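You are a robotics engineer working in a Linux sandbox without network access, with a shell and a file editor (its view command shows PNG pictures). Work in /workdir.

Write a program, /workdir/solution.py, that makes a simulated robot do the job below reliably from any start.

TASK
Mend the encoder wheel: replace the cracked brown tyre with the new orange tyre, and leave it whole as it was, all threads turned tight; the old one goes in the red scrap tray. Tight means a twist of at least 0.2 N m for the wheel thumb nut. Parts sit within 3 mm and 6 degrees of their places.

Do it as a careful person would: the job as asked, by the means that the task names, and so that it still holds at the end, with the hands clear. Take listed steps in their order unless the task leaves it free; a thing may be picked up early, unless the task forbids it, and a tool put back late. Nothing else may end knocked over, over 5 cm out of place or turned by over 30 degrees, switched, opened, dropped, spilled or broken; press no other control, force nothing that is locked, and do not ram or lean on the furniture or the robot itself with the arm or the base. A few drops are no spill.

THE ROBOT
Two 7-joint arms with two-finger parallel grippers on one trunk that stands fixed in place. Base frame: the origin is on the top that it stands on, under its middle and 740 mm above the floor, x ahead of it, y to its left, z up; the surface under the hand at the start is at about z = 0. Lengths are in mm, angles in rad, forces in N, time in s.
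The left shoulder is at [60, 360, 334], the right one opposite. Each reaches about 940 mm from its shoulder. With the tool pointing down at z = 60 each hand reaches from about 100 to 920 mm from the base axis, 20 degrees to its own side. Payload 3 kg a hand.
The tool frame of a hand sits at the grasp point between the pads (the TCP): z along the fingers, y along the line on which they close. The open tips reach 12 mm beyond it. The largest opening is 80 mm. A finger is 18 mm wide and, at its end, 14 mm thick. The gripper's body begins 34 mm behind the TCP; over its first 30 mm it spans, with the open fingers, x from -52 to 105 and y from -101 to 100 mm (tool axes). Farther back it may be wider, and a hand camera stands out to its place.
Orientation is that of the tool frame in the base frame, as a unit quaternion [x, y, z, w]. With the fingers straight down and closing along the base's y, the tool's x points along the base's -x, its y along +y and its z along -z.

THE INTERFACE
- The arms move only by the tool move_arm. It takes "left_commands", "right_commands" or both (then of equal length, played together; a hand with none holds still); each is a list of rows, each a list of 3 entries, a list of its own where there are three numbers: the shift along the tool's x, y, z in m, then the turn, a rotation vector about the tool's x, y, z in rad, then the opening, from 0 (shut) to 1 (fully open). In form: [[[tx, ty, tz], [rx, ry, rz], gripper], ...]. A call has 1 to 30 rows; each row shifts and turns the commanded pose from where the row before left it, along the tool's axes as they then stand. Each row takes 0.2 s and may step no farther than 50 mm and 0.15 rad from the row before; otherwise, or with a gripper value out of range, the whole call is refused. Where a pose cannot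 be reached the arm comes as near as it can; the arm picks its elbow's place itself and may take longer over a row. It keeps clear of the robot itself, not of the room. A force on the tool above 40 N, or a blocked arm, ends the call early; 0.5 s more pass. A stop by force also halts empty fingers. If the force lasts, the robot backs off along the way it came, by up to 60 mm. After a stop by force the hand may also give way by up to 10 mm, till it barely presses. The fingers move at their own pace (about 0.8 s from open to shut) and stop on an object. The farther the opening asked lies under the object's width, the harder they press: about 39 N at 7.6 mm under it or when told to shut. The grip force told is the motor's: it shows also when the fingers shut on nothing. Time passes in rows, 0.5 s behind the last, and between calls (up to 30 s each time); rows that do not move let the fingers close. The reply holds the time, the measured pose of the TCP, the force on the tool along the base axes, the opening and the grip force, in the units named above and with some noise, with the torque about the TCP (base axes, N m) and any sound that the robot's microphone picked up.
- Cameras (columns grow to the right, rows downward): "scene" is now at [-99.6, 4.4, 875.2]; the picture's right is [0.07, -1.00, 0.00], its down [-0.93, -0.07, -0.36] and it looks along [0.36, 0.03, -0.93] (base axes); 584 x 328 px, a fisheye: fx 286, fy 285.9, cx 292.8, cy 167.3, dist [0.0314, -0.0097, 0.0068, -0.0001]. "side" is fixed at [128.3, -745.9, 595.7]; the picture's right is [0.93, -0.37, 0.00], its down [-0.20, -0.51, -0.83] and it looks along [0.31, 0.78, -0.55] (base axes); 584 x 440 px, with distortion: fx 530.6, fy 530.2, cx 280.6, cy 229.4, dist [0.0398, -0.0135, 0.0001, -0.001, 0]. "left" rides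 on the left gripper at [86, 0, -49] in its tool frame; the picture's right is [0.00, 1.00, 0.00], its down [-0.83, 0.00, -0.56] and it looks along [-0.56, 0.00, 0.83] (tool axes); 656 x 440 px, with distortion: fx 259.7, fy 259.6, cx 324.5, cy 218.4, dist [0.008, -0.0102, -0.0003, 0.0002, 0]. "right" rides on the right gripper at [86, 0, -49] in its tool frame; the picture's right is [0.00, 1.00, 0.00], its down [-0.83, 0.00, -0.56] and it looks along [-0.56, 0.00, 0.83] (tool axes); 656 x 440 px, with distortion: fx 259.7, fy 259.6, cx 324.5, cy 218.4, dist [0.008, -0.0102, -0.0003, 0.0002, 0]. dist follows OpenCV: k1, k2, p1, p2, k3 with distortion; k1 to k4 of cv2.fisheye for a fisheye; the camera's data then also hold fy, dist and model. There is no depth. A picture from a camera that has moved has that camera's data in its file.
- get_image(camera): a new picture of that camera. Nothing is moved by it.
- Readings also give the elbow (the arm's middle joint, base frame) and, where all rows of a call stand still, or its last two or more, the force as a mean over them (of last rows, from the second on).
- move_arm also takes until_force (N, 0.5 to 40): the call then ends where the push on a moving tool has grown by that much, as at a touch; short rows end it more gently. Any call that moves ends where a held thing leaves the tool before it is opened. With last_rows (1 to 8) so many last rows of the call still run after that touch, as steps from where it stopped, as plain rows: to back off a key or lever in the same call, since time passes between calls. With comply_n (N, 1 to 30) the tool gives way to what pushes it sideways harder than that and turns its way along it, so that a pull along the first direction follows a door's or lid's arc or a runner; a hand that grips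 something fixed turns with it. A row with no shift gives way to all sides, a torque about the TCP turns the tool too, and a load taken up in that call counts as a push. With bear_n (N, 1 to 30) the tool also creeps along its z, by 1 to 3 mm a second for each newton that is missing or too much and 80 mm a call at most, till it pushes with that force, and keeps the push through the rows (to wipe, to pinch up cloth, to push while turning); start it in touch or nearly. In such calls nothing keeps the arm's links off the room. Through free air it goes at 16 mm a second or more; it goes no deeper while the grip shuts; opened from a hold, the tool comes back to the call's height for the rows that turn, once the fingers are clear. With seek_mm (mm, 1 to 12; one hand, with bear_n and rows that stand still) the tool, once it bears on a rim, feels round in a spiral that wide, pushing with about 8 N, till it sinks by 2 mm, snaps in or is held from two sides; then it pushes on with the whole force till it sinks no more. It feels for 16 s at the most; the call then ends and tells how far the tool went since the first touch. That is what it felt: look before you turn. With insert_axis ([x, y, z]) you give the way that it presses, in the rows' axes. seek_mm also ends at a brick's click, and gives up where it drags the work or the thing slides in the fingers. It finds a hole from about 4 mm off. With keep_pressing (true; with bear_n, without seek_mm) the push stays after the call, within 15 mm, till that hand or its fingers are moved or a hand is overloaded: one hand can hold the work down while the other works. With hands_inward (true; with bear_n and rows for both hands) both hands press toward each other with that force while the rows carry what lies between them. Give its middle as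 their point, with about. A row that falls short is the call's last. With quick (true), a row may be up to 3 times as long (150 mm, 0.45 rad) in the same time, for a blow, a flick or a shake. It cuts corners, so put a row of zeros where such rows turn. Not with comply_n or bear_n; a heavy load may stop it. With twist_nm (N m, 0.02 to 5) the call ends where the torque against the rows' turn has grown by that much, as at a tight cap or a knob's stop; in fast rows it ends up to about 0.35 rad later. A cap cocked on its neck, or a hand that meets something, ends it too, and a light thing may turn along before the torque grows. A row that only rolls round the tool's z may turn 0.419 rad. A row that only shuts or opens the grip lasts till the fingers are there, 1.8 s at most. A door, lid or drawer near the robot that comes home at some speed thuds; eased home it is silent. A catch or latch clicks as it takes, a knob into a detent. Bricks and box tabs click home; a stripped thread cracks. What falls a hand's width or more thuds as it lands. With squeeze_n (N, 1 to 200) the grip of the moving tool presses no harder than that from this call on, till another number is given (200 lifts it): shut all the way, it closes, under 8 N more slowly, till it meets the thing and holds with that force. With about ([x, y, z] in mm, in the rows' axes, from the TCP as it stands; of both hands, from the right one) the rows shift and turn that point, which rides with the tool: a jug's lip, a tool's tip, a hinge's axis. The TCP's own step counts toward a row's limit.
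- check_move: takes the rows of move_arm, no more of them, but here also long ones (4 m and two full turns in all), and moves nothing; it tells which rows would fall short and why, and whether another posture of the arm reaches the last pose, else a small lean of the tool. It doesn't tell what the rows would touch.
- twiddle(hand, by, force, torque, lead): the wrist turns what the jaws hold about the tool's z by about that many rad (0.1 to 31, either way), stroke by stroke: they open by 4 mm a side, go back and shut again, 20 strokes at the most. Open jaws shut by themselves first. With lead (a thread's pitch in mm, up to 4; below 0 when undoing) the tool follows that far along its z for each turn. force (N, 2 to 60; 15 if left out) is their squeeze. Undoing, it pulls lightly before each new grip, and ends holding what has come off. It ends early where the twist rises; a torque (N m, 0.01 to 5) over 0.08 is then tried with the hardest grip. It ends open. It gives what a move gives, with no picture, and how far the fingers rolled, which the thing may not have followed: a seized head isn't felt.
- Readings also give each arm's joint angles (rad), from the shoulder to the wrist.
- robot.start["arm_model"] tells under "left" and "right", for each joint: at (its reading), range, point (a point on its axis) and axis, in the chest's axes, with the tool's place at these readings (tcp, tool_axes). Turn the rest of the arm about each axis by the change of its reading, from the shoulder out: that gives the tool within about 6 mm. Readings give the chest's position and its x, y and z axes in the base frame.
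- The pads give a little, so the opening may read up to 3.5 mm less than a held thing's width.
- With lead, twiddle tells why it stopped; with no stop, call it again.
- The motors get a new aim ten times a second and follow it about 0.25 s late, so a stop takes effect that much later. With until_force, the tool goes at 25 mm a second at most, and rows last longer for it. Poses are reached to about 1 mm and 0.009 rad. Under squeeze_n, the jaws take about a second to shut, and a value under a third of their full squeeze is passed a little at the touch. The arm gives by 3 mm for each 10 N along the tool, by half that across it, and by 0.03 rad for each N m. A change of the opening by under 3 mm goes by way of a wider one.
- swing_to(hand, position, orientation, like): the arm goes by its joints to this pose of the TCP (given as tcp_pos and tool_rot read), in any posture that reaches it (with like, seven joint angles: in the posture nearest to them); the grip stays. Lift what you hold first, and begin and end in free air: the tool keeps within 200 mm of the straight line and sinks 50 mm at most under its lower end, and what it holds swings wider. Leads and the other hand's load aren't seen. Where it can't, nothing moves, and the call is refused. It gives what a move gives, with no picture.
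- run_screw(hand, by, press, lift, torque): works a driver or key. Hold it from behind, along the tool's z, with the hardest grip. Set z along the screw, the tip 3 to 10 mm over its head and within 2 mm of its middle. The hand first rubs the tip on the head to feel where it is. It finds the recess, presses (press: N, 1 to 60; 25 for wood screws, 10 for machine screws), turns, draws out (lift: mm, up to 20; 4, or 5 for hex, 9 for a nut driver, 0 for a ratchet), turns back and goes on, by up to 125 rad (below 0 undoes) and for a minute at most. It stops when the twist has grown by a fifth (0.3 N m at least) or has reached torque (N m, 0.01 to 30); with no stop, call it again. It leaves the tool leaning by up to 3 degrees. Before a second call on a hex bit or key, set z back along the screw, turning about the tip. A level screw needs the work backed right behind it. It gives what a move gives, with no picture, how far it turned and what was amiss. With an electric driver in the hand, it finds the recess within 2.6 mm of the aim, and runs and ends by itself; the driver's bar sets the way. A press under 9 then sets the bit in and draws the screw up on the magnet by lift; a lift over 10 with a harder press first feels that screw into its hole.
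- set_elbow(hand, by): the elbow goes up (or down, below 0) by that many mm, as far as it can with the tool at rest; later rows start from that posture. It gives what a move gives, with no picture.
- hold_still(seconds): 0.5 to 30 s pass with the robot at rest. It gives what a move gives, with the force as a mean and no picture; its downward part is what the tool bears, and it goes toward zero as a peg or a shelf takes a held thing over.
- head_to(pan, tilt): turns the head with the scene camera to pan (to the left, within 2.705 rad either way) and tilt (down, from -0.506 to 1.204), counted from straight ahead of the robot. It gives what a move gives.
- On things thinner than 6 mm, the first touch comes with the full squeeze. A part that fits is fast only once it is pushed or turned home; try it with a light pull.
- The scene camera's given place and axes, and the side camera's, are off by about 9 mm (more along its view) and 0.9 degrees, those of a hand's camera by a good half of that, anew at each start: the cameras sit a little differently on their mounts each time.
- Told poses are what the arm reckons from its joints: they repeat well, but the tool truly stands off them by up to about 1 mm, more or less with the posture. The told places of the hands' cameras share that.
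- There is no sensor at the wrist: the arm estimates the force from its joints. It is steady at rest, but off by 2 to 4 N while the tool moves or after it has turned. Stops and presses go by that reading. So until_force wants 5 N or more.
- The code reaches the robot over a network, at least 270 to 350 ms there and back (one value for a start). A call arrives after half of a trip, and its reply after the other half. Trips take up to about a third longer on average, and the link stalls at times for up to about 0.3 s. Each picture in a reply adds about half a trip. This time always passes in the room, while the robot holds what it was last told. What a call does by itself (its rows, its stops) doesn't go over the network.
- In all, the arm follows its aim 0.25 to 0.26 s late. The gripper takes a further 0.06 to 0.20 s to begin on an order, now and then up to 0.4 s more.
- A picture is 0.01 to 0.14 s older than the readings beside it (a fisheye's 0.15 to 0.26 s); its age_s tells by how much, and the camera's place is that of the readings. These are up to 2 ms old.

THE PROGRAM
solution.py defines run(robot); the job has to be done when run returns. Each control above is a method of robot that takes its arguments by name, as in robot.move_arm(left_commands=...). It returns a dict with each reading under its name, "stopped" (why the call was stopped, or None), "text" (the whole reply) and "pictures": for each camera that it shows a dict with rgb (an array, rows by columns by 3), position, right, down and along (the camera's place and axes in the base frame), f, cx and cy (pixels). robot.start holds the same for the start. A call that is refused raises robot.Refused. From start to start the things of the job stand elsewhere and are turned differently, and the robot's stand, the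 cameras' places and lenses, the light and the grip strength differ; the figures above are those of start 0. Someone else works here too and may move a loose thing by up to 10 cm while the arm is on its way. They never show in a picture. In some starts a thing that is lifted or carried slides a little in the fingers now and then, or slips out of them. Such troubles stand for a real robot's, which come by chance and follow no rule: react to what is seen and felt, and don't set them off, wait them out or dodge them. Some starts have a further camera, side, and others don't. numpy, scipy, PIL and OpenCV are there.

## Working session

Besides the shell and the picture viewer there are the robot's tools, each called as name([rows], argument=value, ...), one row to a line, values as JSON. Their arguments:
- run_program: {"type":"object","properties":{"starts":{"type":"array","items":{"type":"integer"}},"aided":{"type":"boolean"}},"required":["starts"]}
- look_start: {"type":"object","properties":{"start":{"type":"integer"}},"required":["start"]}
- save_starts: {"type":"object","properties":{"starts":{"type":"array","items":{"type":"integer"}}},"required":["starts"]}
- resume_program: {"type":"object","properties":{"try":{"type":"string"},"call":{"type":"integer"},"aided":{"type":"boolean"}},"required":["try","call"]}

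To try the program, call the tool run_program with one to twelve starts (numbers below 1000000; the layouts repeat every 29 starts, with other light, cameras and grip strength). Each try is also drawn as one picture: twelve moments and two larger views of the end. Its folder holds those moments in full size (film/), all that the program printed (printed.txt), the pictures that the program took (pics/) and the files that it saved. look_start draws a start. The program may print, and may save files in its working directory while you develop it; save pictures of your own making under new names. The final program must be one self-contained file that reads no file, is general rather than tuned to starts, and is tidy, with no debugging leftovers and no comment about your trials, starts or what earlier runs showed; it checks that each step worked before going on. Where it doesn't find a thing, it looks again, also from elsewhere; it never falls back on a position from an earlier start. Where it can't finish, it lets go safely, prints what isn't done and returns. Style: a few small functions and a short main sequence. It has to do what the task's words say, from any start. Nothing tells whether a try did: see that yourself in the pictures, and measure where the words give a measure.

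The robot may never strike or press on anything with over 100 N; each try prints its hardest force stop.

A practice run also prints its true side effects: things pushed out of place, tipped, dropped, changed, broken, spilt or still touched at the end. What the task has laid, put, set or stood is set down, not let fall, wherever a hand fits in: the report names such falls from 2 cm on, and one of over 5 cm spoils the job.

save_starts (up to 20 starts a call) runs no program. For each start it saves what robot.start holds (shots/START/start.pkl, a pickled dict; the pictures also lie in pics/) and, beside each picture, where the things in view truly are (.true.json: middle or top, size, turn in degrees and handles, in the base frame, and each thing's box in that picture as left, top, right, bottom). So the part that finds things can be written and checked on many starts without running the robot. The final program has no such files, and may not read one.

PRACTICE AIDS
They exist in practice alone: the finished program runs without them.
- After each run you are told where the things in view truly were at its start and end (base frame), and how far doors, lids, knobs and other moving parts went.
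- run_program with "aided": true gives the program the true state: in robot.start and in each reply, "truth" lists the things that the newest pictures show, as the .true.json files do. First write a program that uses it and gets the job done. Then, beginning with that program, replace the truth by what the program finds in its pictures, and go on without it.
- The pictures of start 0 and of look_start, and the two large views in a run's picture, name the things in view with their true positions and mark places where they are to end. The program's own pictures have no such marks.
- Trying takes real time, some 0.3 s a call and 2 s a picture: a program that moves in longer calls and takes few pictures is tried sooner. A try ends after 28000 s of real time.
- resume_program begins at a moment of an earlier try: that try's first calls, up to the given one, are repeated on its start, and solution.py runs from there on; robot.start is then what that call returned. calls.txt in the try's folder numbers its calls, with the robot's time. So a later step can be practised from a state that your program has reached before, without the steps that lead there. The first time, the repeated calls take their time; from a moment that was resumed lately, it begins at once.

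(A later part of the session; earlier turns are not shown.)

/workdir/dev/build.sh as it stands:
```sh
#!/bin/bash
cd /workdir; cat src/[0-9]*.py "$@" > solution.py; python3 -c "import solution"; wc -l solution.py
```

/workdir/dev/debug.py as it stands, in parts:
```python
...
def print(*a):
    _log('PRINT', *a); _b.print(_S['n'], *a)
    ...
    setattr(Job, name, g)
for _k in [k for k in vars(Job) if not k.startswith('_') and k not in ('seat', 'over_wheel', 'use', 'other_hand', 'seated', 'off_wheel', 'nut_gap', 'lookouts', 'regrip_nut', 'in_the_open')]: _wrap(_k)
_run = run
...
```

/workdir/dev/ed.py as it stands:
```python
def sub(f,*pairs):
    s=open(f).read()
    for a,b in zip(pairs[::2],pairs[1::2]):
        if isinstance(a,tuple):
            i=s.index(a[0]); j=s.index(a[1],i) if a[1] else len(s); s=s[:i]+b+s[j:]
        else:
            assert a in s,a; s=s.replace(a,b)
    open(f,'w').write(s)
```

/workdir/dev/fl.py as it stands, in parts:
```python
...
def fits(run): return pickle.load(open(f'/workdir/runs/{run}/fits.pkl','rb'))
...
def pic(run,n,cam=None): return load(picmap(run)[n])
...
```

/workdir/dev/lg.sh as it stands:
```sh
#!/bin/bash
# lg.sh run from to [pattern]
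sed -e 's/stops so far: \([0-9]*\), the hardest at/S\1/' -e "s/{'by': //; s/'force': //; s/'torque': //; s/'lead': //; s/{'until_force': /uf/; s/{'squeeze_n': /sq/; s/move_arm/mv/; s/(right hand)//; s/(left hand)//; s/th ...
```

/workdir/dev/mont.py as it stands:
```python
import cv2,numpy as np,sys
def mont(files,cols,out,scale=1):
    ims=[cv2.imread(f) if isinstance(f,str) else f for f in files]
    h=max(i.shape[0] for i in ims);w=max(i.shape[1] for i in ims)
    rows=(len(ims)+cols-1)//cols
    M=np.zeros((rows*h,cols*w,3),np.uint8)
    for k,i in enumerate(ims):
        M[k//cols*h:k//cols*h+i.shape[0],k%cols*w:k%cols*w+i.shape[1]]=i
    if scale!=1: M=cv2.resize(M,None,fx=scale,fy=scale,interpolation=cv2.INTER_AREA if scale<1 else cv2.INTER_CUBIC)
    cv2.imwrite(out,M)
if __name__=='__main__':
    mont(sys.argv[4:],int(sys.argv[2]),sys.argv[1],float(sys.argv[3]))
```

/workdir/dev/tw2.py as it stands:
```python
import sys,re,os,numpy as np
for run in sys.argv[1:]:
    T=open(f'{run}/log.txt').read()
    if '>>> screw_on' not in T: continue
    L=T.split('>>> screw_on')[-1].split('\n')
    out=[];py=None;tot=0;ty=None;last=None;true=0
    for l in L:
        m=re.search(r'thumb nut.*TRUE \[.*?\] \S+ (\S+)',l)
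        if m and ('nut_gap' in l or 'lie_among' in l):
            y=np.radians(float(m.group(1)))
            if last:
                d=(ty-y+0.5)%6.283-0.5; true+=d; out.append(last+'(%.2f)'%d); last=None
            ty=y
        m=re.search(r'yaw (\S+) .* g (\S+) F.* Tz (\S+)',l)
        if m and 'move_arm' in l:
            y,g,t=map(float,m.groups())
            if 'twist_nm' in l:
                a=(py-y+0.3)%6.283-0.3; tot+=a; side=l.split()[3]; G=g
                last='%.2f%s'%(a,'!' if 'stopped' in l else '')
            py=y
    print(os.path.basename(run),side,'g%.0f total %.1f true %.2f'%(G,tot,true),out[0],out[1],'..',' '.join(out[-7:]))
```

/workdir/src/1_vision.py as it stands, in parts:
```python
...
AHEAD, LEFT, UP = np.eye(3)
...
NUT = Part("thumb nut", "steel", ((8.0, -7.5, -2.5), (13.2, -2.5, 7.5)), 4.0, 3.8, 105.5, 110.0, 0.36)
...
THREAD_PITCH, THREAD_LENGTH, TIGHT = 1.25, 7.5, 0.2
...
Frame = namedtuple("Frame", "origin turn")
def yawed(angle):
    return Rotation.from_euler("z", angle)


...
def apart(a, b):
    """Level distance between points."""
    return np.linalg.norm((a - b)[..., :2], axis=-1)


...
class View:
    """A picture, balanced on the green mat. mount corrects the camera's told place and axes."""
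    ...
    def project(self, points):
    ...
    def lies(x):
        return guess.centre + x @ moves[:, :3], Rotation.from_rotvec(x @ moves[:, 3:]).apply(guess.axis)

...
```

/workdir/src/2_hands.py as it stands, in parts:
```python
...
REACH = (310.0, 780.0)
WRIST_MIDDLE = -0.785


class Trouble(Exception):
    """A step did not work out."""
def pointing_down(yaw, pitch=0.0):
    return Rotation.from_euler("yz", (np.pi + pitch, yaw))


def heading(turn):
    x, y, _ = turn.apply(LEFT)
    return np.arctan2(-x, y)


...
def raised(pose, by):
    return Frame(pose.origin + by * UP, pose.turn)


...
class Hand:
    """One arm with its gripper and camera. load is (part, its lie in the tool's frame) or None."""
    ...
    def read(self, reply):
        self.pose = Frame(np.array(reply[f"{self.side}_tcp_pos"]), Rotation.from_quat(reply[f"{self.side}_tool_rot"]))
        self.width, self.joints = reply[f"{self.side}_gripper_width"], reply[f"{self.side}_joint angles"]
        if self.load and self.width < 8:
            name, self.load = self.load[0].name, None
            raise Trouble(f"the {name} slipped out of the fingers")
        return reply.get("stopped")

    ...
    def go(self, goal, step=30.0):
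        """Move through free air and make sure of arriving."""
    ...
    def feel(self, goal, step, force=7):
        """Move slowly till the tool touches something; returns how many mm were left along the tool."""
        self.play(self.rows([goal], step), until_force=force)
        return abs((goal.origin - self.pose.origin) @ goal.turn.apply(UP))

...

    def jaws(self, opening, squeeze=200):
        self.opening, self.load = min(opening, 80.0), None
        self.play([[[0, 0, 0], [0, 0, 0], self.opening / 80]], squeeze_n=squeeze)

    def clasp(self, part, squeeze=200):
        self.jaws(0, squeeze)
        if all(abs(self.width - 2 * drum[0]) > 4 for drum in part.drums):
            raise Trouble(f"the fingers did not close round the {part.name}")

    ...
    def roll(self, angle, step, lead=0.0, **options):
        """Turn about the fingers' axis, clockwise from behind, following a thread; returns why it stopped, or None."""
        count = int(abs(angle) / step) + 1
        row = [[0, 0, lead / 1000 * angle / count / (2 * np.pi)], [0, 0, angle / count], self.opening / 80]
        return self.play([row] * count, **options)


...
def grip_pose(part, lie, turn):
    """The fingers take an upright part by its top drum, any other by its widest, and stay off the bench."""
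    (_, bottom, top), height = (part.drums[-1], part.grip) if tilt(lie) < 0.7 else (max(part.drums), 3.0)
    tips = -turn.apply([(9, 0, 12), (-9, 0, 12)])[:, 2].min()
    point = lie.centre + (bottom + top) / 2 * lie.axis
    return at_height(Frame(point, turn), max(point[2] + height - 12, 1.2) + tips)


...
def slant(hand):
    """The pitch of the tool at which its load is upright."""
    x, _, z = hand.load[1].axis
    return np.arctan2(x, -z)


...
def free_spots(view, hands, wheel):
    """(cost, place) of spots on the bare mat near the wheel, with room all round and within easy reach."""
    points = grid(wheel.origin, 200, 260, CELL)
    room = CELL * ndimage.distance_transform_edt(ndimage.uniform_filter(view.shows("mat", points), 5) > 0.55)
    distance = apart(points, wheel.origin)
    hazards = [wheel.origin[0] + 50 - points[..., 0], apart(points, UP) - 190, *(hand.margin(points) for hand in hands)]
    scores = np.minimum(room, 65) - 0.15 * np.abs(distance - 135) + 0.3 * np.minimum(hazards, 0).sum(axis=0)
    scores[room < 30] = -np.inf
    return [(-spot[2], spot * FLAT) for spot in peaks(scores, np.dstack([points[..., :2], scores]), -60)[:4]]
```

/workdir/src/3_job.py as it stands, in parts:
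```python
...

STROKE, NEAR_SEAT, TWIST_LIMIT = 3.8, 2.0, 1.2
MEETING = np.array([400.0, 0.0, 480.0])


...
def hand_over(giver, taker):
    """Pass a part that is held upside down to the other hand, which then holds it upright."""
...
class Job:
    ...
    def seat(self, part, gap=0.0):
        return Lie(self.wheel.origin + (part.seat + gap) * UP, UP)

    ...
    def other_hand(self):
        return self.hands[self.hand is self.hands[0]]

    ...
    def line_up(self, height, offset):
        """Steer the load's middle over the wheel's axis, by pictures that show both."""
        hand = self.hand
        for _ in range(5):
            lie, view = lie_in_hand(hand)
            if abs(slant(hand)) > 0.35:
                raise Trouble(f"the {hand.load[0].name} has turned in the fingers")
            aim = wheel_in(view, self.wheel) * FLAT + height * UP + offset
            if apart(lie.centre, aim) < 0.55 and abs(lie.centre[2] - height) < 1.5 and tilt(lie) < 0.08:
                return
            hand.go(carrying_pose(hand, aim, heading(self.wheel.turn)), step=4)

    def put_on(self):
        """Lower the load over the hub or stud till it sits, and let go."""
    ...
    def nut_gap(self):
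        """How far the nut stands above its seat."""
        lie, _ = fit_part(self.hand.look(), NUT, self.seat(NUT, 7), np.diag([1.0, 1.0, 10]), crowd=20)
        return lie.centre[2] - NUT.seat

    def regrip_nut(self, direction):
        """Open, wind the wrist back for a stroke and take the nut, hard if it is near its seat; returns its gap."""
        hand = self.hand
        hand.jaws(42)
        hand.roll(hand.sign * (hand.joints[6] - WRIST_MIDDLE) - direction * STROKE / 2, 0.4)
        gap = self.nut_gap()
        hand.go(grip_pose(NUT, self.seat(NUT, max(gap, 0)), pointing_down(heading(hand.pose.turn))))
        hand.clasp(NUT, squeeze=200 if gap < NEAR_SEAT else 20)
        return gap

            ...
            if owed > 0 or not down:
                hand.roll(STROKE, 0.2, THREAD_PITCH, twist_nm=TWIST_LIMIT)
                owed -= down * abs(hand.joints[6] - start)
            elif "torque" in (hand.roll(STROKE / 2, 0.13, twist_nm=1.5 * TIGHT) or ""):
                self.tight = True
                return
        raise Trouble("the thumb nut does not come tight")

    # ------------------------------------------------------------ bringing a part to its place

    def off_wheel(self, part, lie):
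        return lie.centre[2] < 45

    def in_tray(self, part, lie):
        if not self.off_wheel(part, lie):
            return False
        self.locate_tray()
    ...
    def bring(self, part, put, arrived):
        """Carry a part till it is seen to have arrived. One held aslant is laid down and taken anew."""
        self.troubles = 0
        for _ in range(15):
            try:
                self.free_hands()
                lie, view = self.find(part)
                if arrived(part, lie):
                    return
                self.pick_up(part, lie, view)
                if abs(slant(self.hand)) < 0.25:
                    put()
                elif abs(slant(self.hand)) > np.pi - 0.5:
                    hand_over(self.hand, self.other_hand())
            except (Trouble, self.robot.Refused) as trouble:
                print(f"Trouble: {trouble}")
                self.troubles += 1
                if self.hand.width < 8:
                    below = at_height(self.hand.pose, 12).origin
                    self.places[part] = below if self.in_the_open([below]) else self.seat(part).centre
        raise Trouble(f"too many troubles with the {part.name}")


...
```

```bash
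cd /workdir; W=150 dev/lg.sh 033_start231 190 420 'FIT.*lie_among new|>>> (pick|put_on|put_aside)|PRINT' | awk '{k=$1" "$3; if (c[k]++<2) print}' | head -30; grep MOUNT runs/033_start231/log.txt; echo; grep -n "stops so far" runs/033_start210/log.txt | head -1 | cut -c1-30;  n=$(grep "stops so far" runs/033_start210/log.txt | head -1 | cut -d' ' -f1); W=300 dev/lg.sh 033_start210 $((n-8)) $((n+5)) | grep -v "AXIS"
```

```text
209 352 FIT fit_any_way<lie_among new tyre [220.5 336.38 10.51] [0. 0.] up q 0.61
209 352 FIT fit_any_way<lie_among new tyre [220.47 336.82 9.93] [ 0. -1.] up q 0.61
209 352 >>> pick_up new tyre
221 374 >>> put_aside
267 421 FIT fit_any_way<lie_among new tyre [297.35 378.13 11.18] [0. 0.] up q 0.60
267 421 FIT fit_any_way<lie_among new tyre [297.56 378.58 10.59] [-0. -1.] up q 0.61
267 421 >>> pick_up new tyre
339 459 >>> put_aside
364 489 FIT fit_any_way<lie_among new tyre [297.12 377.04 11.66] [0. 0.] up q 0.63
364 489 FIT fit_any_way<lie_among new tyre [297.59 377.28 10.77] [-2. -0.] up q 0.65
364 489 >>> pick_up new tyre
415 521 >>> put_aside
31 55 MOUNT [21, 23, 25, 27, 29, 31] [266. 144.   0.] [3.84 3.01 3.91] [-1.23  6.75  2.89] [270.71 150.05   0.  ] -0.0013592431698810528 [4, 3, 4, 3, 4, 4] 0.26422541043476655
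1204 1213 MOUNT [1194, 1196, 1198, 1200, 1202, 1204] [270.71 150.05   0.  ] [-0.64 -2.88 -5.59] [-5.6  -1.24 -3.48] [270.83 150.05   0.  ] 0.002321869786452009 [4, 4, 4, 3, 4, 4] 0.14852863656239132

742:445 783 move_arm r 19 {'tw
437 763 mv r 1 [268.6, -50, 112.3] yaw -2.63 [0. 0.] w 42.2 g 0.1 F [2.4, 0, 0.3] Tz 0.01 j [ 0.8 -0. 0.2 2.8 0. 0.3 -2.7]
438 764 mv r 1 sq200} [269, -50.5, 112.2] yaw -2.63 [-0. 0.] w 26.0 g 41.2 F [3.1, -2.6, 1.5] Tz -0.09 j [ 0.8 -0. 0.2 2.8 0. 0.3 -2.7]
439 771 mv r 19 {'twist_nm': 1.2} [268.3, -49.8, 112.3] yaw -0.14 [0. 0.] w 26.2 g 41.1 F [-0.5, -6.1, -1.3] Tz 0.37 j [ 0.7 -0. 0.3 2.8 0. 0.4 1.1]
440 773 mv r 1 sq200} [268.3, -49.8, 112.2] yaw -0.15 [-0. 0.] w 42.0 g 0.1 F [3.7, -7, -2.8] Tz 0.07 j [ 0.7 -0. 0.3 2.8 0. 0.4 1.1]
441 776 mv r 10 [268.4, -50.2, 111.9] yaw -2.63 [-0.01 -0. ] w 42.0 g 0.1 F [-0.8, -0.8, -1.7] Tz -0.05 j [ 0.7 -0. 0.3 2.8 0. 0.4 -2.7]
442 776 FIT nut_gap<regrip_nut thumb nut [269.54 -49.24 105.35] [0. 0.] up q 0.38
443 778 mv r 1 [269.7, -49.5, 112.1] yaw -2.64 [0. 0.] w 42.0 g 0.0 F [-0.9, -0.2, -1.6] Tz -0.04 j [ 0.7 -0. 0.3 2.8 0. 0.3 -2.7]
444 779 mv r 1 sq200} [270.1, -50.2, 112.1] yaw -2.64 [0. 0.] w 25.7 g 40.5 F [1.2, -2.5, -2] Tz -0.08 j [ 0.7 -0. 0.3 2.8 0. 0.3 -2.7]
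445 783 mv r 19 {'twist_nm': 1.2} [270.3, -49, 111.7] yaw 1.39 [-0. -0.] w 26.2 g 41.4 F [0.7, -3.1, -0.9] Tz 0.21 j [ 0.6 -0. 0.3 2.8 0. 0.4 -0.4] S1 40 N stopped in row 13 : the force on the tool passed its limit at 40 N (the readings are from after the stop)
446 784 mv r 1 sq200} [270.2, -49, 111.7] yaw 1.39 [-0. -0.] w 42.0 g 0.0 F [-0.5, -3.2, -1.8] Tz 0.13 j [ 0.6 -0. 0.3 2.8 0. 0.4 -0.4] S1 40 N
447 787 mv r 6 [270.2, -48.6, 111.5] yaw -2.63 [ 0. -0.] w 42.0 g 0.1 F [0.1, 0.2, 1.1] Tz 0.06 j [ 0.7 -0. 0.3 2.8 0. 0.4 -2.7] S1 40 N
448 787 FIT nut_gap<regrip_nut thumb nut [269.62 -49.72 105.55] [0. 0.] up q 0.40
449 788 mv r 1 [269.3, -49.8, 111.6] yaw -2.64 [-0. 0.01] w 42.0 g 0.1 F [-0.5, -0.9, 0.8] Tz 0.19 j [ 0.7 -0. 0.3 2.8 0. 0.3 -2.7] S1 40 N
450 790 mv r 1 sq200} [269.5, -50.2, 111.5] yaw -2.64 [-0. 0.] w 25.5 g 41.2 F [-1.1, -1.6, 0.6] Tz 0.12 j [ 0.7 -0. 0.3 2.8 0. 0.3 -2.7] S1 40 N
```

```bash
cd /workdir && W=230 dev/lg.sh 033_start231 209 345 | grep -v "check_move\|>>> \(look\|free\)" | cut -c1-170 | head -60; grep -c check_move runs/033_start231/log.txt; grep check_move runs/033_start231/log.txt | sed -n '5p;25p'
```

```text
209 352 FIT fit_any_way<lie_among new tyre [220.5 336.38 10.51] [0. 0.] up q 0.61
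209 352 FIT fit_any_way<lie_among new tyre [220.47 336.82 9.93] [ 0. -1.] up q 0.61
209 352 FIT fit_any_way<lie_among new tyre [219.44 352.02 -4.8 ] [ 25. -39.] up q 0.39
209 352 FIT fit_any_way<lie_among new tyre [220.3 342.03 14.14] [-2. 66.] DOWN q 0.56
209 352 >>> pick_up new tyre
209 352 >>> obstacles
210 352 POSE pick_up right [220.5 336.38 18.13] yaw -3.14 [-0.3 -0. -0.96] clear 15 strain 0 cpu 0.1
211 354 mv r 1 sq200} [286.3, 265.1, 150] yaw 0.79 [0. 0.] w 73.1 g 0.2 F [-0.7, 0, -1.4] Tz -0.24 j [ 0.8 0.6 0.5 1.7 -0.4 0.9 0.7]
213 360 mv r 21 [220.2, 336.4, 150.8] yaw -3.14 [-0.3 -0. ] w 73.1 g 0.2 F [0.6, -3.4, -5.2] Tz -0.51 j [ 0.5 1.4 1.4 1.3 -1.1 1.4 -1.4]
214 362 mv r 3 [220.2, 337, 63.2] yaw -3.14 [-0.3 -0. ] w 73.1 g 0.1 F [-0.3, -3.3, -4.9] Tz -0.55 j [ 0.5 1.5 1.3 1.3 -1.1 1.3 -1.4]
215 362 FIT fit_any_way<lie_near new tyre [221.54 337.9 8.84] [0. 0.] up q 0.65
215 362 FIT fit_any_way<lie_near new tyre [221.57 337.91 8.85] [0. 0.] up q 0.65
216 365 mv r 7 uf7} [221.5, 337.3, 38.6] yaw -3.14 [-0.3 -0. ] w 73.1 g 0.0 F [-2.2, 1.1, 0.1] Tz 0.19 j [ 0.6 1.5 1.2 1.3 -1. 1.2 -1.5]
217 365 FIT fit_any_way<lie_near new tyre [221.44 338.14 8.75] [0. 0.] up q 0.66
217 365 FIT fit_any_way<lie_near new tyre [221.27 338.18 8.63] [0. 0.] up q 0.66
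218 367 mv r 6 uf7} [221.2, 337.7, 15.9] yaw -3.14 [-0.3 -0. ] w 73.1 g 0.0 F [-0.3, -1.7, 0.8] Tz 0.0 j [ 0.6 1.5 1.2 1.3 -1. 1.2 -1.5]
219 369 mv r 1 sq200} [221.4, 337.8, 16.1] yaw -3.14 [-0.3 -0. ] w 54.9 g 43.7 F [0.2, -1.6, 0.6] Tz -0.04 j [ 0.6 1.5 1.2 1.3 -1. 1.2 -1.5]
220 371 mv r 6 [221.7, 337.6, 36.6] yaw -3.14 [-0.3 -0. ] w 54.9 g 43.6 F [-0.3, -1.4, -2.3] Tz -0.25 j [ 0.6 1.5 1.2 1.3 -1. 1.2 -1.5]
221 374 mv r 10 [220.6, 337.2, 149.2] yaw -3.14 [-0.29 -0. ] w 54.9 g 43.7 F [-0.2, -0.7, -2.6] Tz -0.2 j [ 0.5 1.5 1.5 1.3 -1.1 1.4 -1.4]
221 374 >>> put_aside
222 374 POSE vantage right [270.71 150.05 150. ] yaw -0.00 [ 0. 0. -1.] clear 26 strain 0 cpu 0.1
224 381 mv r 27 [270.3, 150.7, 150.1] yaw -0.00 [0. 0.] w 54.9 g 44.2 F [0.1, 3.9, 2] Tz 0.28 j [-0.1 0.9 1.3 2.1 -1.1 1.1 1.9]
225 381 >>> obstacles
225 381 >>> set_down
226 381 POSE set_down right [298.38 380.18 15.35] yaw 1.31 [ 0.08 0.29 -0.96] clear 31 strain 0 cpu 0.1
228 386 mv r 13 [299, 379.9, 149.8] yaw 1.30 [0.08 0.28] w 54.9 g 43.8 F [-0.2, -1.3, -0.2] Tz -0.05 j [ 0.5 1.3 1.2 1.4 -1.4 1. 0.5]
229 387 mv r 3 [297.9, 380.8, 61.2] yaw 1.31 [0.07 0.29] w 54.9 g 44.2 F [-0.4, 0.3, 2.2] Tz 0.03 j [ 0.5 1.4 1.1 1.3 -1.4 0.9 0.5]
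230 387 FIT <genexpr><lie_in_hand new tyre [299.23 382.06 53.64] [-0. -1.] up q 0.51
230 387 FIT <genexpr><lie_in_hand new tyre [299.23 382.12 53.63] [-0. -1.] up q 0.51
231 390 mv r 8 uf7} [297.9, 378.8, 23.8] yaw 1.31 [0.07 0.26] w 54.9 g 44.0 F [-1.1, -1.1, -0.2] Tz -0.15 j [ 0.6 1.4 1.1 1.3 -1.4 0.9 0.5]
232 393 mv r 13 uf7} [298, 378.7, 16.9] yaw 1.31 [0.07 0.27] w 54.9 g 43.9 F [-1.6, -2.3, 2.5] Tz 0.04 j [ 0.6 1.5 1.1 1.3 -1.5 0.9 0.5] stopped in row 10 : touch
233 394 mv r 1 [297.8, 378.6, 17.6] yaw 1.31 [0.07 0.27] w 54.9 g 43.9 F [-1.1, -1.7, 0.2] Tz -0.01 j [ 0.6 1.5 1.1 1.3 -1.5 0.9 0.5]
234 396 mv r 1 sq200} [297.8, 378.6, 17.7] yaw 1.30 [0.07 0.26] w 65.0 g 0.1 F [-0.9, -2.2, 1] Tz -0.01 j [ 0.6 1.5 1.1 1.3 -1.5 0.9 0.5]
235 397 mv r 4 [297.4, 378.4, 53] yaw 1.30 [0.07 0.26] w 65.0 g 0.1 F [1.6, -1.2, -1.8] Tz 0.01 j [ 0.5 1.4 1.1 1.3 -1.4 0.9 0.5]
236 399 mv r 4 [297.6, 378, 149.8] yaw 1.30 [0.07 0.26] w 65.0 g 0.1 F [-0.1, 0.7, -1.9] Tz 0.06 j [ 0.5 1.3 1.2 1.4 -1.3 1.1 0.5]
236 399 >>> find new tyre
237 402 mv r 10 [297.1, 376.9, 379] yaw 1.30 [0.07 0.26] w 65.0 g 0.0 F [0.8, -2.8, 0.6] Tz 0.02 j [ 0.5 1. 1.4 1.1 -1.1 1.4 0.4]
238 405 swing_to r 0 {'position': [335.34318742241584, -128.08163259443123, 460], 'like': [0.7, -0.7, 0, 2.3, 0, 1.5, 0.7], 'orientation': [0, 1, 0, 6.123233995736766e-17
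263 405 POSE vantage right [298.71 309.34 150. ] yaw 0.79 [ 0. 0. -1.] clear 20 strain 0 cpu 0.2
265 417 mv r 15 [299.5, 309, 459.8] yaw 0.78 [ 0.01 -0. ] w 65.0 g 0.0 F [-0.4, -1.7, 1.8] Tz 0.17 j [ 1.1 0.6 0.3 0.9 -0.2 1.7 0.5]
266 421 mv r 11 [297.9, 310.6, 149.7] yaw 0.79 [0. 0.] w 65.0 g 0.1 F [-2, 0.4, 1.3] Tz 0.17 j [ 0.7 0.8 0.6 1.5 -0.6 1. 0.7]
267 421 FIT fit_any_way<lie_among new tyre [297.35 378.13 11.18] [0. 0.] up q 0.60
267 421 FIT fit_any_way<lie_among new tyre [297.56 378.58 10.59] [-0. -1.] up q 0.61
267 421 FIT fit_any_way<lie_among new tyre [289.05 363.25 24.81] [30. 44.] DOWN q 0.47
267 421 FIT fit_any_way<lie_among new tyre [299.48 382.62 15.78] [25. 60.] DOWN q 0.56
267 421 >>> pick_up new tyre
267 421 >>> obstacles
328 421 POSE pick_up right [297.35 378.13 18.81] yaw 2.10 [-0.15 0.26 -0.96] clear 16 strain 0 cpu 0.3
329 441 mv r 1 sq200} [297.7, 310.2, 149.4] yaw 0.79 [0. 0.] w 73.0 g 0.1 F [-0.2, -0.7, 2.7] Tz 0.13 j [ 0.7 0.8 0.6 1.5 -0.6 1. 0.7]
331 445 mv r 13 [297.6, 378.8, 149.6] yaw 2.10 [-0.15 0.26] w 73.0 g 0.0 F [0.8, -2.1, 0] Tz 0.0 j [ 0.6 1.1 0.9 1.3 -0.7 0.9 -0.6]
332 446 mv r 3 [296.8, 378.3, 63.9] yaw 2.10 [-0.15 0.26] w 73.0 g 0.0 F [-2, -2.7, 0] Tz -0.15 j [ 0.7 1.2 0.8 1.3 -0.7 0.8 -0.6]
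333 446 FIT fit_any_way<lie_near new tyre [299.35 378.74 8.88] [0. 0.] up q 0.68
333 446 FIT fit_any_way<lie_near new tyre [299.38 378.67 8.94] [0. 0.] up q 0.68
334 449 mv r 7 uf7} [300.2, 377.8, 38.3] yaw 2.10 [-0.15 0.26] w 73.0 g 0.1 F [-0.4, 1, 0.9] Tz 0.12 j [ 0.7 1.3 0.8 1.2 -0.7 0.8 -0.6]
335 449 FIT fit_any_way<lie_near new tyre [299.25 378.79 8.72] [0. 0.] up q 0.70
335 449 FIT fit_any_way<lie_near new tyre [299.21 378.85 8.69] [ 0. -0.] up q 0.70
336 452 mv r 6 uf7} [299.5, 379, 16.7] yaw 2.10 [-0.14 0.25] w 73.0 g 0.1 F [1.1, -1.1, 0.5] Tz -0.01 j [ 0.7 1.3 0.8 1.2 -0.8 0.7 -0.6]
337 454 mv r 1 sq200} [299.1, 379, 16.5] yaw 2.10 [-0.14 0.25] w 54.1 g 43.5 F [1, -0.6, 0.7] Tz -0.02 j [ 0.7 1.3 0.8 1.2 -0.8 0.7 -0.6]
338 456 mv r 6 [299.3, 378.8, 36.7] yaw 2.10 [-0.15 0.25] w 54.1 g 43.6 F [0.2, -1.4, -2.7] Tz -0.19 j [ 0.7 1.3 0.8 1.2 -0.7 0.8 -0.6]
339 459 mv r 10 [298.8, 378.4, 149.1] yaw 2.10 [-0.15 0.25] w 54.1 g 43.9 F [0.6, -0.7, -2.9] Tz 0.01 j [ 0.6 1.1 0.9 1.3 -0.7 0.9 -0.6]
559
243 405 check_move right hand would fall short: row 6, 7, 8, 9, 10, 11 (row 6: the arm is stretched; short by 70.0 mm and 0.0 rad; no clear posture r
268 421 check_move right hand would fall short: row 4, 5, 6, 7 (row 4: the arm would meet the other arm; short by 8.0 mm and 0.14 rad; another postur
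```

```bash
cd /workdir && cat > dev/t1.py <<'E'
exec(open('/workdir/dev/fl.py').read().split("if __name__")[0])
class H:
    margin=Hand.margin
    def __init__(s,g): s.shoulder=np.array([60.,360*g,0])
ims=[]
for a in sys.argv[1:]:
    run,n=a.split(':'); n=int(n); M=fits(run)['mounts'][0]
    v=View(pic(run,n),M['mount']); W=Frame(M['wheel'],yawed(M['yaw'])); hs=[H(-1),H(1)][::1 if M['cam']=='right' else -1]
    im=v.picture['rgb'][...,::-1].copy()
    for c,p in free_spots(v,hs,W):
        print(round(c),p); cv2.circle(im,tuple(v.project(p).astype(int).tolist()),8,(0,255,255),2)
    ims.append(im)
mont(ims,2,'/workdir/dev/a.png')
E
python3 dev/t1.py 033_start231:225;  W=150 dev/lg.sh 021_start28 200 290 'POSE (set|pick)|PRINT'; grep -h "POSE set_down" runs/0{25,32,33}*/log.txt | grep -v "^2[0-9][0-9] .*333" | awk '{print $5,$6,$7,$8}' | tr -d '[]' | awk '{s=($1=="right")?-360:360; d=sqrt(($2-60)^2+($3-s)^2); o=sqrt(($2-60)^2+($3+s)^2); printf "%d/%d ", d, o}' | tr ' ' '\n' | sort -n | tail -32 | tr '\n' ' '
```

```text
-34 [278.705  30.049   0.   ]
-33 [358.705  44.049   0.   ]
-29 [298.705 380.049   0.   ]
-28 [360.705 236.049   0.   ]
213 380 POSE pick_up right [219.47 335.52 18.52] yaw -3.14 [-0.3 -0. -0.96] clear 16 strain 0 cpu 0.1
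218 391 PRINT Trouble: the new tyre has moved
240 413 POSE pick_up right [223. 397.5 19.28] yaw -0.26 [-0.62 0.17 -0.76] clear 14 strain 0 cpu 0.1
245 422 PRINT Trouble: the right hand did not get to [223. 397. 151.]: out of reach
289 447 POSE pick_up right [224.65 396.84 18.75] yaw 2.62 [-0.4 0.23 -0.89] clear 0 strain 0 cpu 0.1
606/305 606/307 606/307 607/306 607/307 607/308 629/243 633/236 635/239 648/286 648/286 648/287 649/286 694/268 694/268 694/268 694/269 695/268 695/269 698/270 774/239 775/239 775/239 776/238 776/239 777/239 777/240 777/241 778/240 778/241 779/239 779/241 
```

View /workdir/dev/a.png

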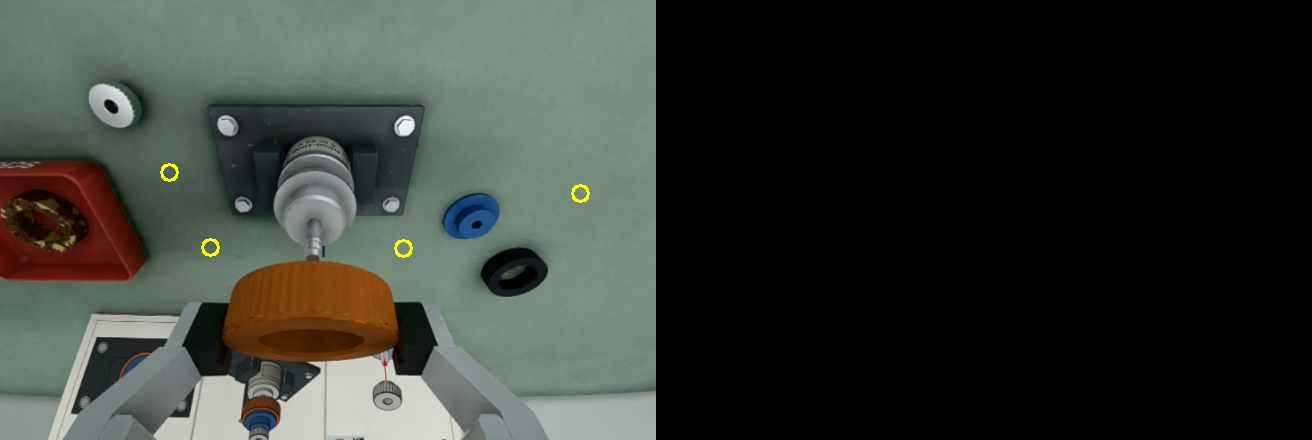

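```bash
cd /workdir && python3 - <<'E'
import sys; sys.path.insert(0,'dev')
from ed import sub
sub('src/2_hands.py', '''    hazards = [wheel.origin[0] + 50 - points[..., 0], apart(points, UP) - 190, *(hand.margin(points) for hand in hands)]
    scores = np.minimum(room, 65) - 0.15 * np.abs(distance - 135) + 0.3 * np.minimum(hazards, 0).sum(axis=0)
''', '''    margins = [wheel.origin[0] + 50 - points[..., 0], 3 * (290 - np.abs(points[..., 1])), apart(points, UP) - 190,
               *(hand.margin(points) for hand in hands)]
    scores = np.minimum(room, 65) - 0.15 * np.abs(distance - 135) + 0.3 * np.minimum(margins, 0).sum(axis=0)
''')
sub('src/3_job.py', ('''    def regrip_nut(self''', '''    # ------------------------------------------------------------ bringing'''), '''    def wind_back(self, direction):
        """Open, wind the wrist back for a stroke and set the fingers round the nut; returns its gap."""
        hand = self.hand
        hand.jaws(42)
        hand.roll(hand.sign * (hand.joints[6] - WRIST_MIDDLE) - direction * STROKE / 2, 0.4)
        gap = self.nut_gap()
        hand.go(grip_pose(NUT, self.seat(NUT, max(gap, 0)), pointing_down(heading(hand.pose.turn))))
        return gap

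    def unscrew(self):
        """Turn the nut back till a light pull brings it off the stud; returns how it then lies."""
        hand, self.tight = self.hand, False
        for _ in range(25):
            gap = self.wind_back(-1)
            hand.clasp(NUT, HARD if gap < NEAR_SEAT else LIGHT)
            hand.roll(-STROKE, 0.2, THREAD_PITCH, twist_nm=TWIST_LIMIT)
            if gap > THREAD_LENGTH - 1.5:
                hand.clasp(NUT)
                start = hand.pose
                lifted = hand.feel(raised(start, 8), step=1.5, force=12) < 1.5
                if lifted and (gap := self.nut_gap()) > THREAD_LENGTH + 3:
                    return self.seat(NUT, gap)
                hand.feel(start, step=1.5, force=15)
        raise Trouble("the thumb nut does not come off")

    def run_down(self):
        """Spin the nut with a light grip till it is seen near its seat, and on by more than that gap."""
        hand, owed = self.hand, 2 * np.pi * (NEAR_SEAT / THREAD_PITCH + 0.75)
        for _ in range(30):
            gap, start = self.wind_back(1), hand.joints[6]
            hand.clasp(NUT, LIGHT)
            hand.roll(STROKE, 0.2, THREAD_PITCH, twist_nm=TWIST_LIMIT)
            owed -= abs(hand.joints[6] - start) if gap < NEAR_SEAT else 0
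            if owed < 0:
                return
        raise Trouble("the thumb nut does not run down the stud")

    def tighten(self):
        """Turn the nut till the hardest grip slips round it; then test that it bears more than the twist asked."""
        for twist in (TWIST_LIMIT, 1.5 * TIGHT):
            gap = self.wind_back(1)
            self.hand.clasp(NUT)
            stopped = self.hand.roll(STROKE / 2, 0.12, twist_nm=twist)
        return gap < NEAR_SEAT and "torque" in (stopped or "")

    def screw_on(self):
        self.put_on()
        self.run_down()
        self.tight = any(self.tighten() for _ in range(4))
        if not self.tight:
            raise Trouble("the thumb nut does not come tight")

''', '''STROKE, NEAR_SEAT, TWIST_LIMIT = 3.8, 2.0, 1.2
''', '''STROKE, NEAR_SEAT, TWIST_LIMIT = 3.8, 2.0, 1.2
SLANT_LIMIT = 0.35
''', 'if abs(slant(hand)) > 0.35:', 'if abs(slant(hand)) > SLANT_LIMIT + 0.05:',
'''                if abs(slant(self.hand)) < 0.25:
                    put()
                elif abs(slant(self.hand)) > np.pi - 0.5:
                    hand_over(self.hand, self.other_hand())
''', '''                if abs(slant(self.hand)) < SLANT_LIMIT:
                    put()
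                elif abs(slant(self.hand)) > np.pi - 0.5:
                    hand_over(self.hand, self.other_hand())
                else:
                    raise Trouble(f"the {part.name} is held aslant")
''', 'for _ in range(15):', 'for _ in range(20):', '''"""Carry a part till it is seen to have arrived. One held aslant is laid down and taken anew."""''', '''"""Carry a part till it is seen to have arrived. After a trouble it is laid down, found and taken anew."""''')
sub('src/2_hands.py', 'def jaws(self, opening, squeeze=200)', 'def jaws(self, opening, squeeze=HARD)', 'def clasp(self, part, squeeze=200)', 'def clasp(self, part, squeeze=HARD)', '''WRIST_MIDDLE = -0.785
''', '''WRIST_MIDDLE = -0.785
LIGHT, HARD = 20, 200
''')
sub('dev/debug.py', "'regrip_nut'", "'wind_back', 'obstacles'")
E
dev/build.sh dev/debug.py; awk 'length>120{print FILENAME": "FNR": "length}' src/*.py
```

```text
1177 solution.py
```

run_program(starts=[231,260,206,211], aided=true)

```text
start 231: the program ran to its end; ended at 723 s after 407 calls; force stops 0; side effects: none; picture: runs/034_start231/film.png
truly, at the start (base frame, mm): new orange tyre middle [220.0, 338.0, 8.0], turned 117.0 degrees; blue side plate middle [270.0, 150.0, 91.0], turned -90.0 degrees; wheel thumb nut middle [270.0, 150.0, 105.0], turned -90.0 degrees; cracked brown tyre middle [270.0, 150.0, 76.0], turned -90.0 degrees; scrap top [320.0, -85.0, 4.0], turned -90.0 degrees; leaflet middle [560.0, 88.0, 133.0], turned -92.0 degrees; red scrap tray middle [320.0, -85.0, 14.0], turned -90.0 degrees; smooth black tyre middle [385.0, 350.0, 8.0], turned -90.0 degrees
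truly, at the end (base frame, mm): new orange tyre middle [270.0, 150.0, 76.0], turned -64.0 degrees; blue side plate middle [269.0, 150.0, 91.0], turned -93.0 degrees; wheel thumb nut middle [270.0, 150.0, 105.0], turned 160.0 degrees; cracked brown tyre middle [319.0, -86.0, 12.0], turned -90.0 degrees; scrap top [320.0, -85.0, 4.0], turned -90.0 degrees; red scrap tray middle [320.0, -85.0, 14.0], turned -90.0 degrees; leaflet middle [560.0, 88.0, 133.0], turned -92.0 degrees; plunger needle middle [295.0, -360.0, 29.0], turned -90.0 degrees; core tube middle [365.0, -365.0, 26.0], turned -90.0 degrees; small blue seal middle [222.0, -345.0, 4.0], turned -90.0 degrees; plunger needle middle [295.0, -405.0, 29.0], turned -90.0 degrees; needle holder middle [295.0, -405.0, 14.0], turned -90.0 degrees; core tube middle [361.0, -425.0, 26.0], turned -90.0 degrees; small blue seal middle [226.0, -405.0, 4.0], turned -90.0 degrees; plunger needle middle [295.0, -450.0, 29.0], turned -90.0 degrees
407 The wheel has its new tyre, the nut is tight, and the old tyre is in the tray.

start 260: the program ran to its end; ended at 752 s after 403 calls; force stops 0; side effects: none; picture: runs/034_start260/film.png
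truly, at the start (base frame, mm): new orange tyre middle [220.0, 338.0, 8.0], turned 117.0 degrees; blue side plate middle [270.0, 150.0, 91.0], turned -90.0 degrees; wheel thumb nut middle [270.0, 150.0, 105.0], turned -90.0 degrees; cracked brown tyre middle [270.0, 150.0, 76.0], turned -90.0 degrees; scrap top [320.0, -85.0, 4.0], turned -90.0 degrees; leaflet middle [560.0, 88.0, 133.0], turned -92.0 degrees; smooth black tyre middle [385.0, 350.0, 8.0], turned -90.0 degrees
truly, at the end (base frame, mm): new orange tyre middle [270.0, 150.0, 76.0], turned -64.0 degrees; blue side plate middle [270.0, 150.0, 91.0], turned -94.0 degrees; wheel thumb nut middle [270.0, 150.0, 105.0], turned -173.0 degrees; cracked brown tyre middle [320.0, -84.0, 12.0], turned -90.0 degrees; scrap top [320.0, -85.0, 4.0], turned -90.0 degrees; red scrap tray middle [320.0, -85.0, 14.0], turned -90.0 degrees; leaflet middle [560.0, 88.0, 133.0], turned -92.0 degrees; plunger needle middle [295.0, -360.0, 29.0], turned -90.0 degrees; core tube middle [365.0, -365.0, 26.0], turned -90.0 degrees; small blue seal middle [222.0, -345.0, 4.0], turned -90.0 degrees; plunger needle middle [295.0, -405.0, 29.0], turned -90.0 degrees; needle holder middle [295.0, -405.0, 14.0], turned -90.0 degrees; core tube middle [361.0, -425.0, 26.0], turned -90.0 degrees; small blue seal middle [226.0, -405.0, 4.0], turned -90.0 degrees
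403 The wheel has its new tyre, the nut is tight, and the old tyre is in the tray.

start 206: the program ran to its end; ended at 769 s after 439 calls; force stops 0; side effects: none; picture: runs/034_start206/film.png
truly, at the start (base frame, mm): new orange tyre middle [68.0, 198.0, 8.0], turned 93.0 degrees; blue side plate middle [220.0, 100.0, 91.0], turned -90.0 degrees; wheel thumb nut middle [220.0, 100.0, 105.0], turned -90.0 degrees; cracked brown tyre middle [220.0, 100.0, 76.0], turned -90.0 degrees; scrap top [270.0, -135.0, 4.0], turned -90.0 degrees; leaflet middle [489.0, 208.0, 133.0], turned -91.0 degrees; smooth black tyre middle [335.0, 300.0, 8.0], turned -90.0 degrees; red scrap tray middle [270.0, -135.0, 14.0], turned -90.0 degrees
truly, at the end (base frame, mm): new orange tyre middle [220.0, 100.0, 76.0], turned -14.0 degrees; blue side plate middle [219.0, 100.0, 91.0], turned -93.0 degrees; wheel thumb nut middle [220.0, 100.0, 105.0], turned -30.0 degrees; cracked brown tyre middle [268.0, -135.0, 12.0], turned -90.0 degrees; scrap top [270.0, -135.0, 4.0], turned -90.0 degrees; red scrap tray middle [270.0, -135.0, 14.0], turned -90.0 degrees; plunger needle middle [245.0, -410.0, 29.0], turned -90.0 degrees; core tube middle [315.0, -415.0, 26.0], turned -90.0 degrees; small blue seal middle [172.0, -395.0, 4.0], turned -90.0 degrees; plunger needle middle [245.0, -455.0, 29.0], turned -90.0 degrees; needle holder middle [245.0, -455.0, 14.0], turned -90.0 degrees; core tube middle [311.0, -475.0, 26.0], turned -90.0 degrees; small blue seal middle [176.0, -455.0, 4.0], turned -90.0 degrees
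439 The wheel has its new tyre, the nut is tight, and the old tyre is in the tray.

start 211: the program ran to its end; ended at 712 s after 446 calls; force stops 0; side effects: none; picture: runs/034_start211/film.png
truly, at the start (base frame, mm): new orange tyre middle [307.0, 384.0, 8.0], turned -11.0 degrees; blue side plate middle [220.0, 100.0, 91.0], turned -90.0 degrees; wheel thumb nut middle [220.0, 100.0, 105.0], turned -90.0 degrees; cracked brown tyre middle [220.0, 100.0, 76.0], turned -90.0 degrees; scrap top [270.0, -135.0, 4.0], turned -90.0 degrees; leaflet middle [521.0, 19.0, 133.0], turned -92.0 degrees; smooth black tyre middle [335.0, 300.0, 8.0], turned -90.0 degrees; red scrap tray middle [270.0, -135.0, 14.0], turned -90.0 degrees
truly, at the end (base frame, mm): new orange tyre middle [220.0, 100.0, 76.0], turned -117.0 degrees; blue side plate middle [219.0, 100.0, 91.0], turned 12.0 degrees; wheel thumb nut middle [220.0, 100.0, 105.0], turned 165.0 degrees; cracked brown tyre middle [268.0, -136.0, 12.0], turned -90.0 degrees; scrap top [270.0, -135.0, 4.0], turned -90.0 degrees; red scrap tray middle [270.0, -135.0, 14.0], turned -90.0 degrees; leaflet middle [521.0, 19.0, 133.0], turned -92.0 degrees; plunger needle middle [245.0, -410.0, 29.0], turned -90.0 degrees; core tube middle [315.0, -415.0, 26.0], turned -90.0 degrees; small blue seal middle [172.0, -395.0, 4.0], turned -90.0 degrees; plunger needle middle [245.0, -455.0, 29.0], turned -90.0 degrees; needle holder middle [245.0, -455.0, 14.0], turned -90.0 degrees; core tube middle [311.0, -475.0, 26.0], turned -90.0 degrees; small blue seal middle [176.0, -455.0, 4.0], turned -90.0 degrees; plunger needle middle [245.0, -500.0, 29.0], turned -90.0 degrees
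446 The wheel has its new tyre, the nut is tight, and the old tyre is in the tray.
```

```bash
cd /workdir && python3 dev/tw2.py runs/034* 2>&1 | tail -80
```

```text
034_start206 r g50 total 51.4 true 39.77 3.80(3.77) 3.80(3.70) .. 3.80(3.65) 3.80(3.67) 3.80(2.39) 3.80(0.03) 3.80(0.05) 1.89(0.49) 0.08!(0.00)
034_start211 r g40 total 52.3 true 38.88 3.80(3.80) 3.80(3.73) .. 3.80(3.67) 3.80(3.63) 3.79(1.26) 3.79(0.05) 3.80(0.03) 1.89(0.23) 0.99!(0.02)
034_start231 r g44 total 55.5 true 38.87 3.80(3.87) 3.81(3.61) .. 3.79(3.67) 3.80(1.69) 3.80(0.05) 3.80(0.03) 3.80(0.03) 1.88(0.28) 0.36!(0.00)
034_start260 r g45 total 55.1 true 39.30 3.80(3.60) 3.80(3.80) .. 3.80(3.77) 3.79(1.73) 3.79(0.05) 3.79(0.03) 3.79(0.03) 1.90(0.45) 0.05!(0.00)
```

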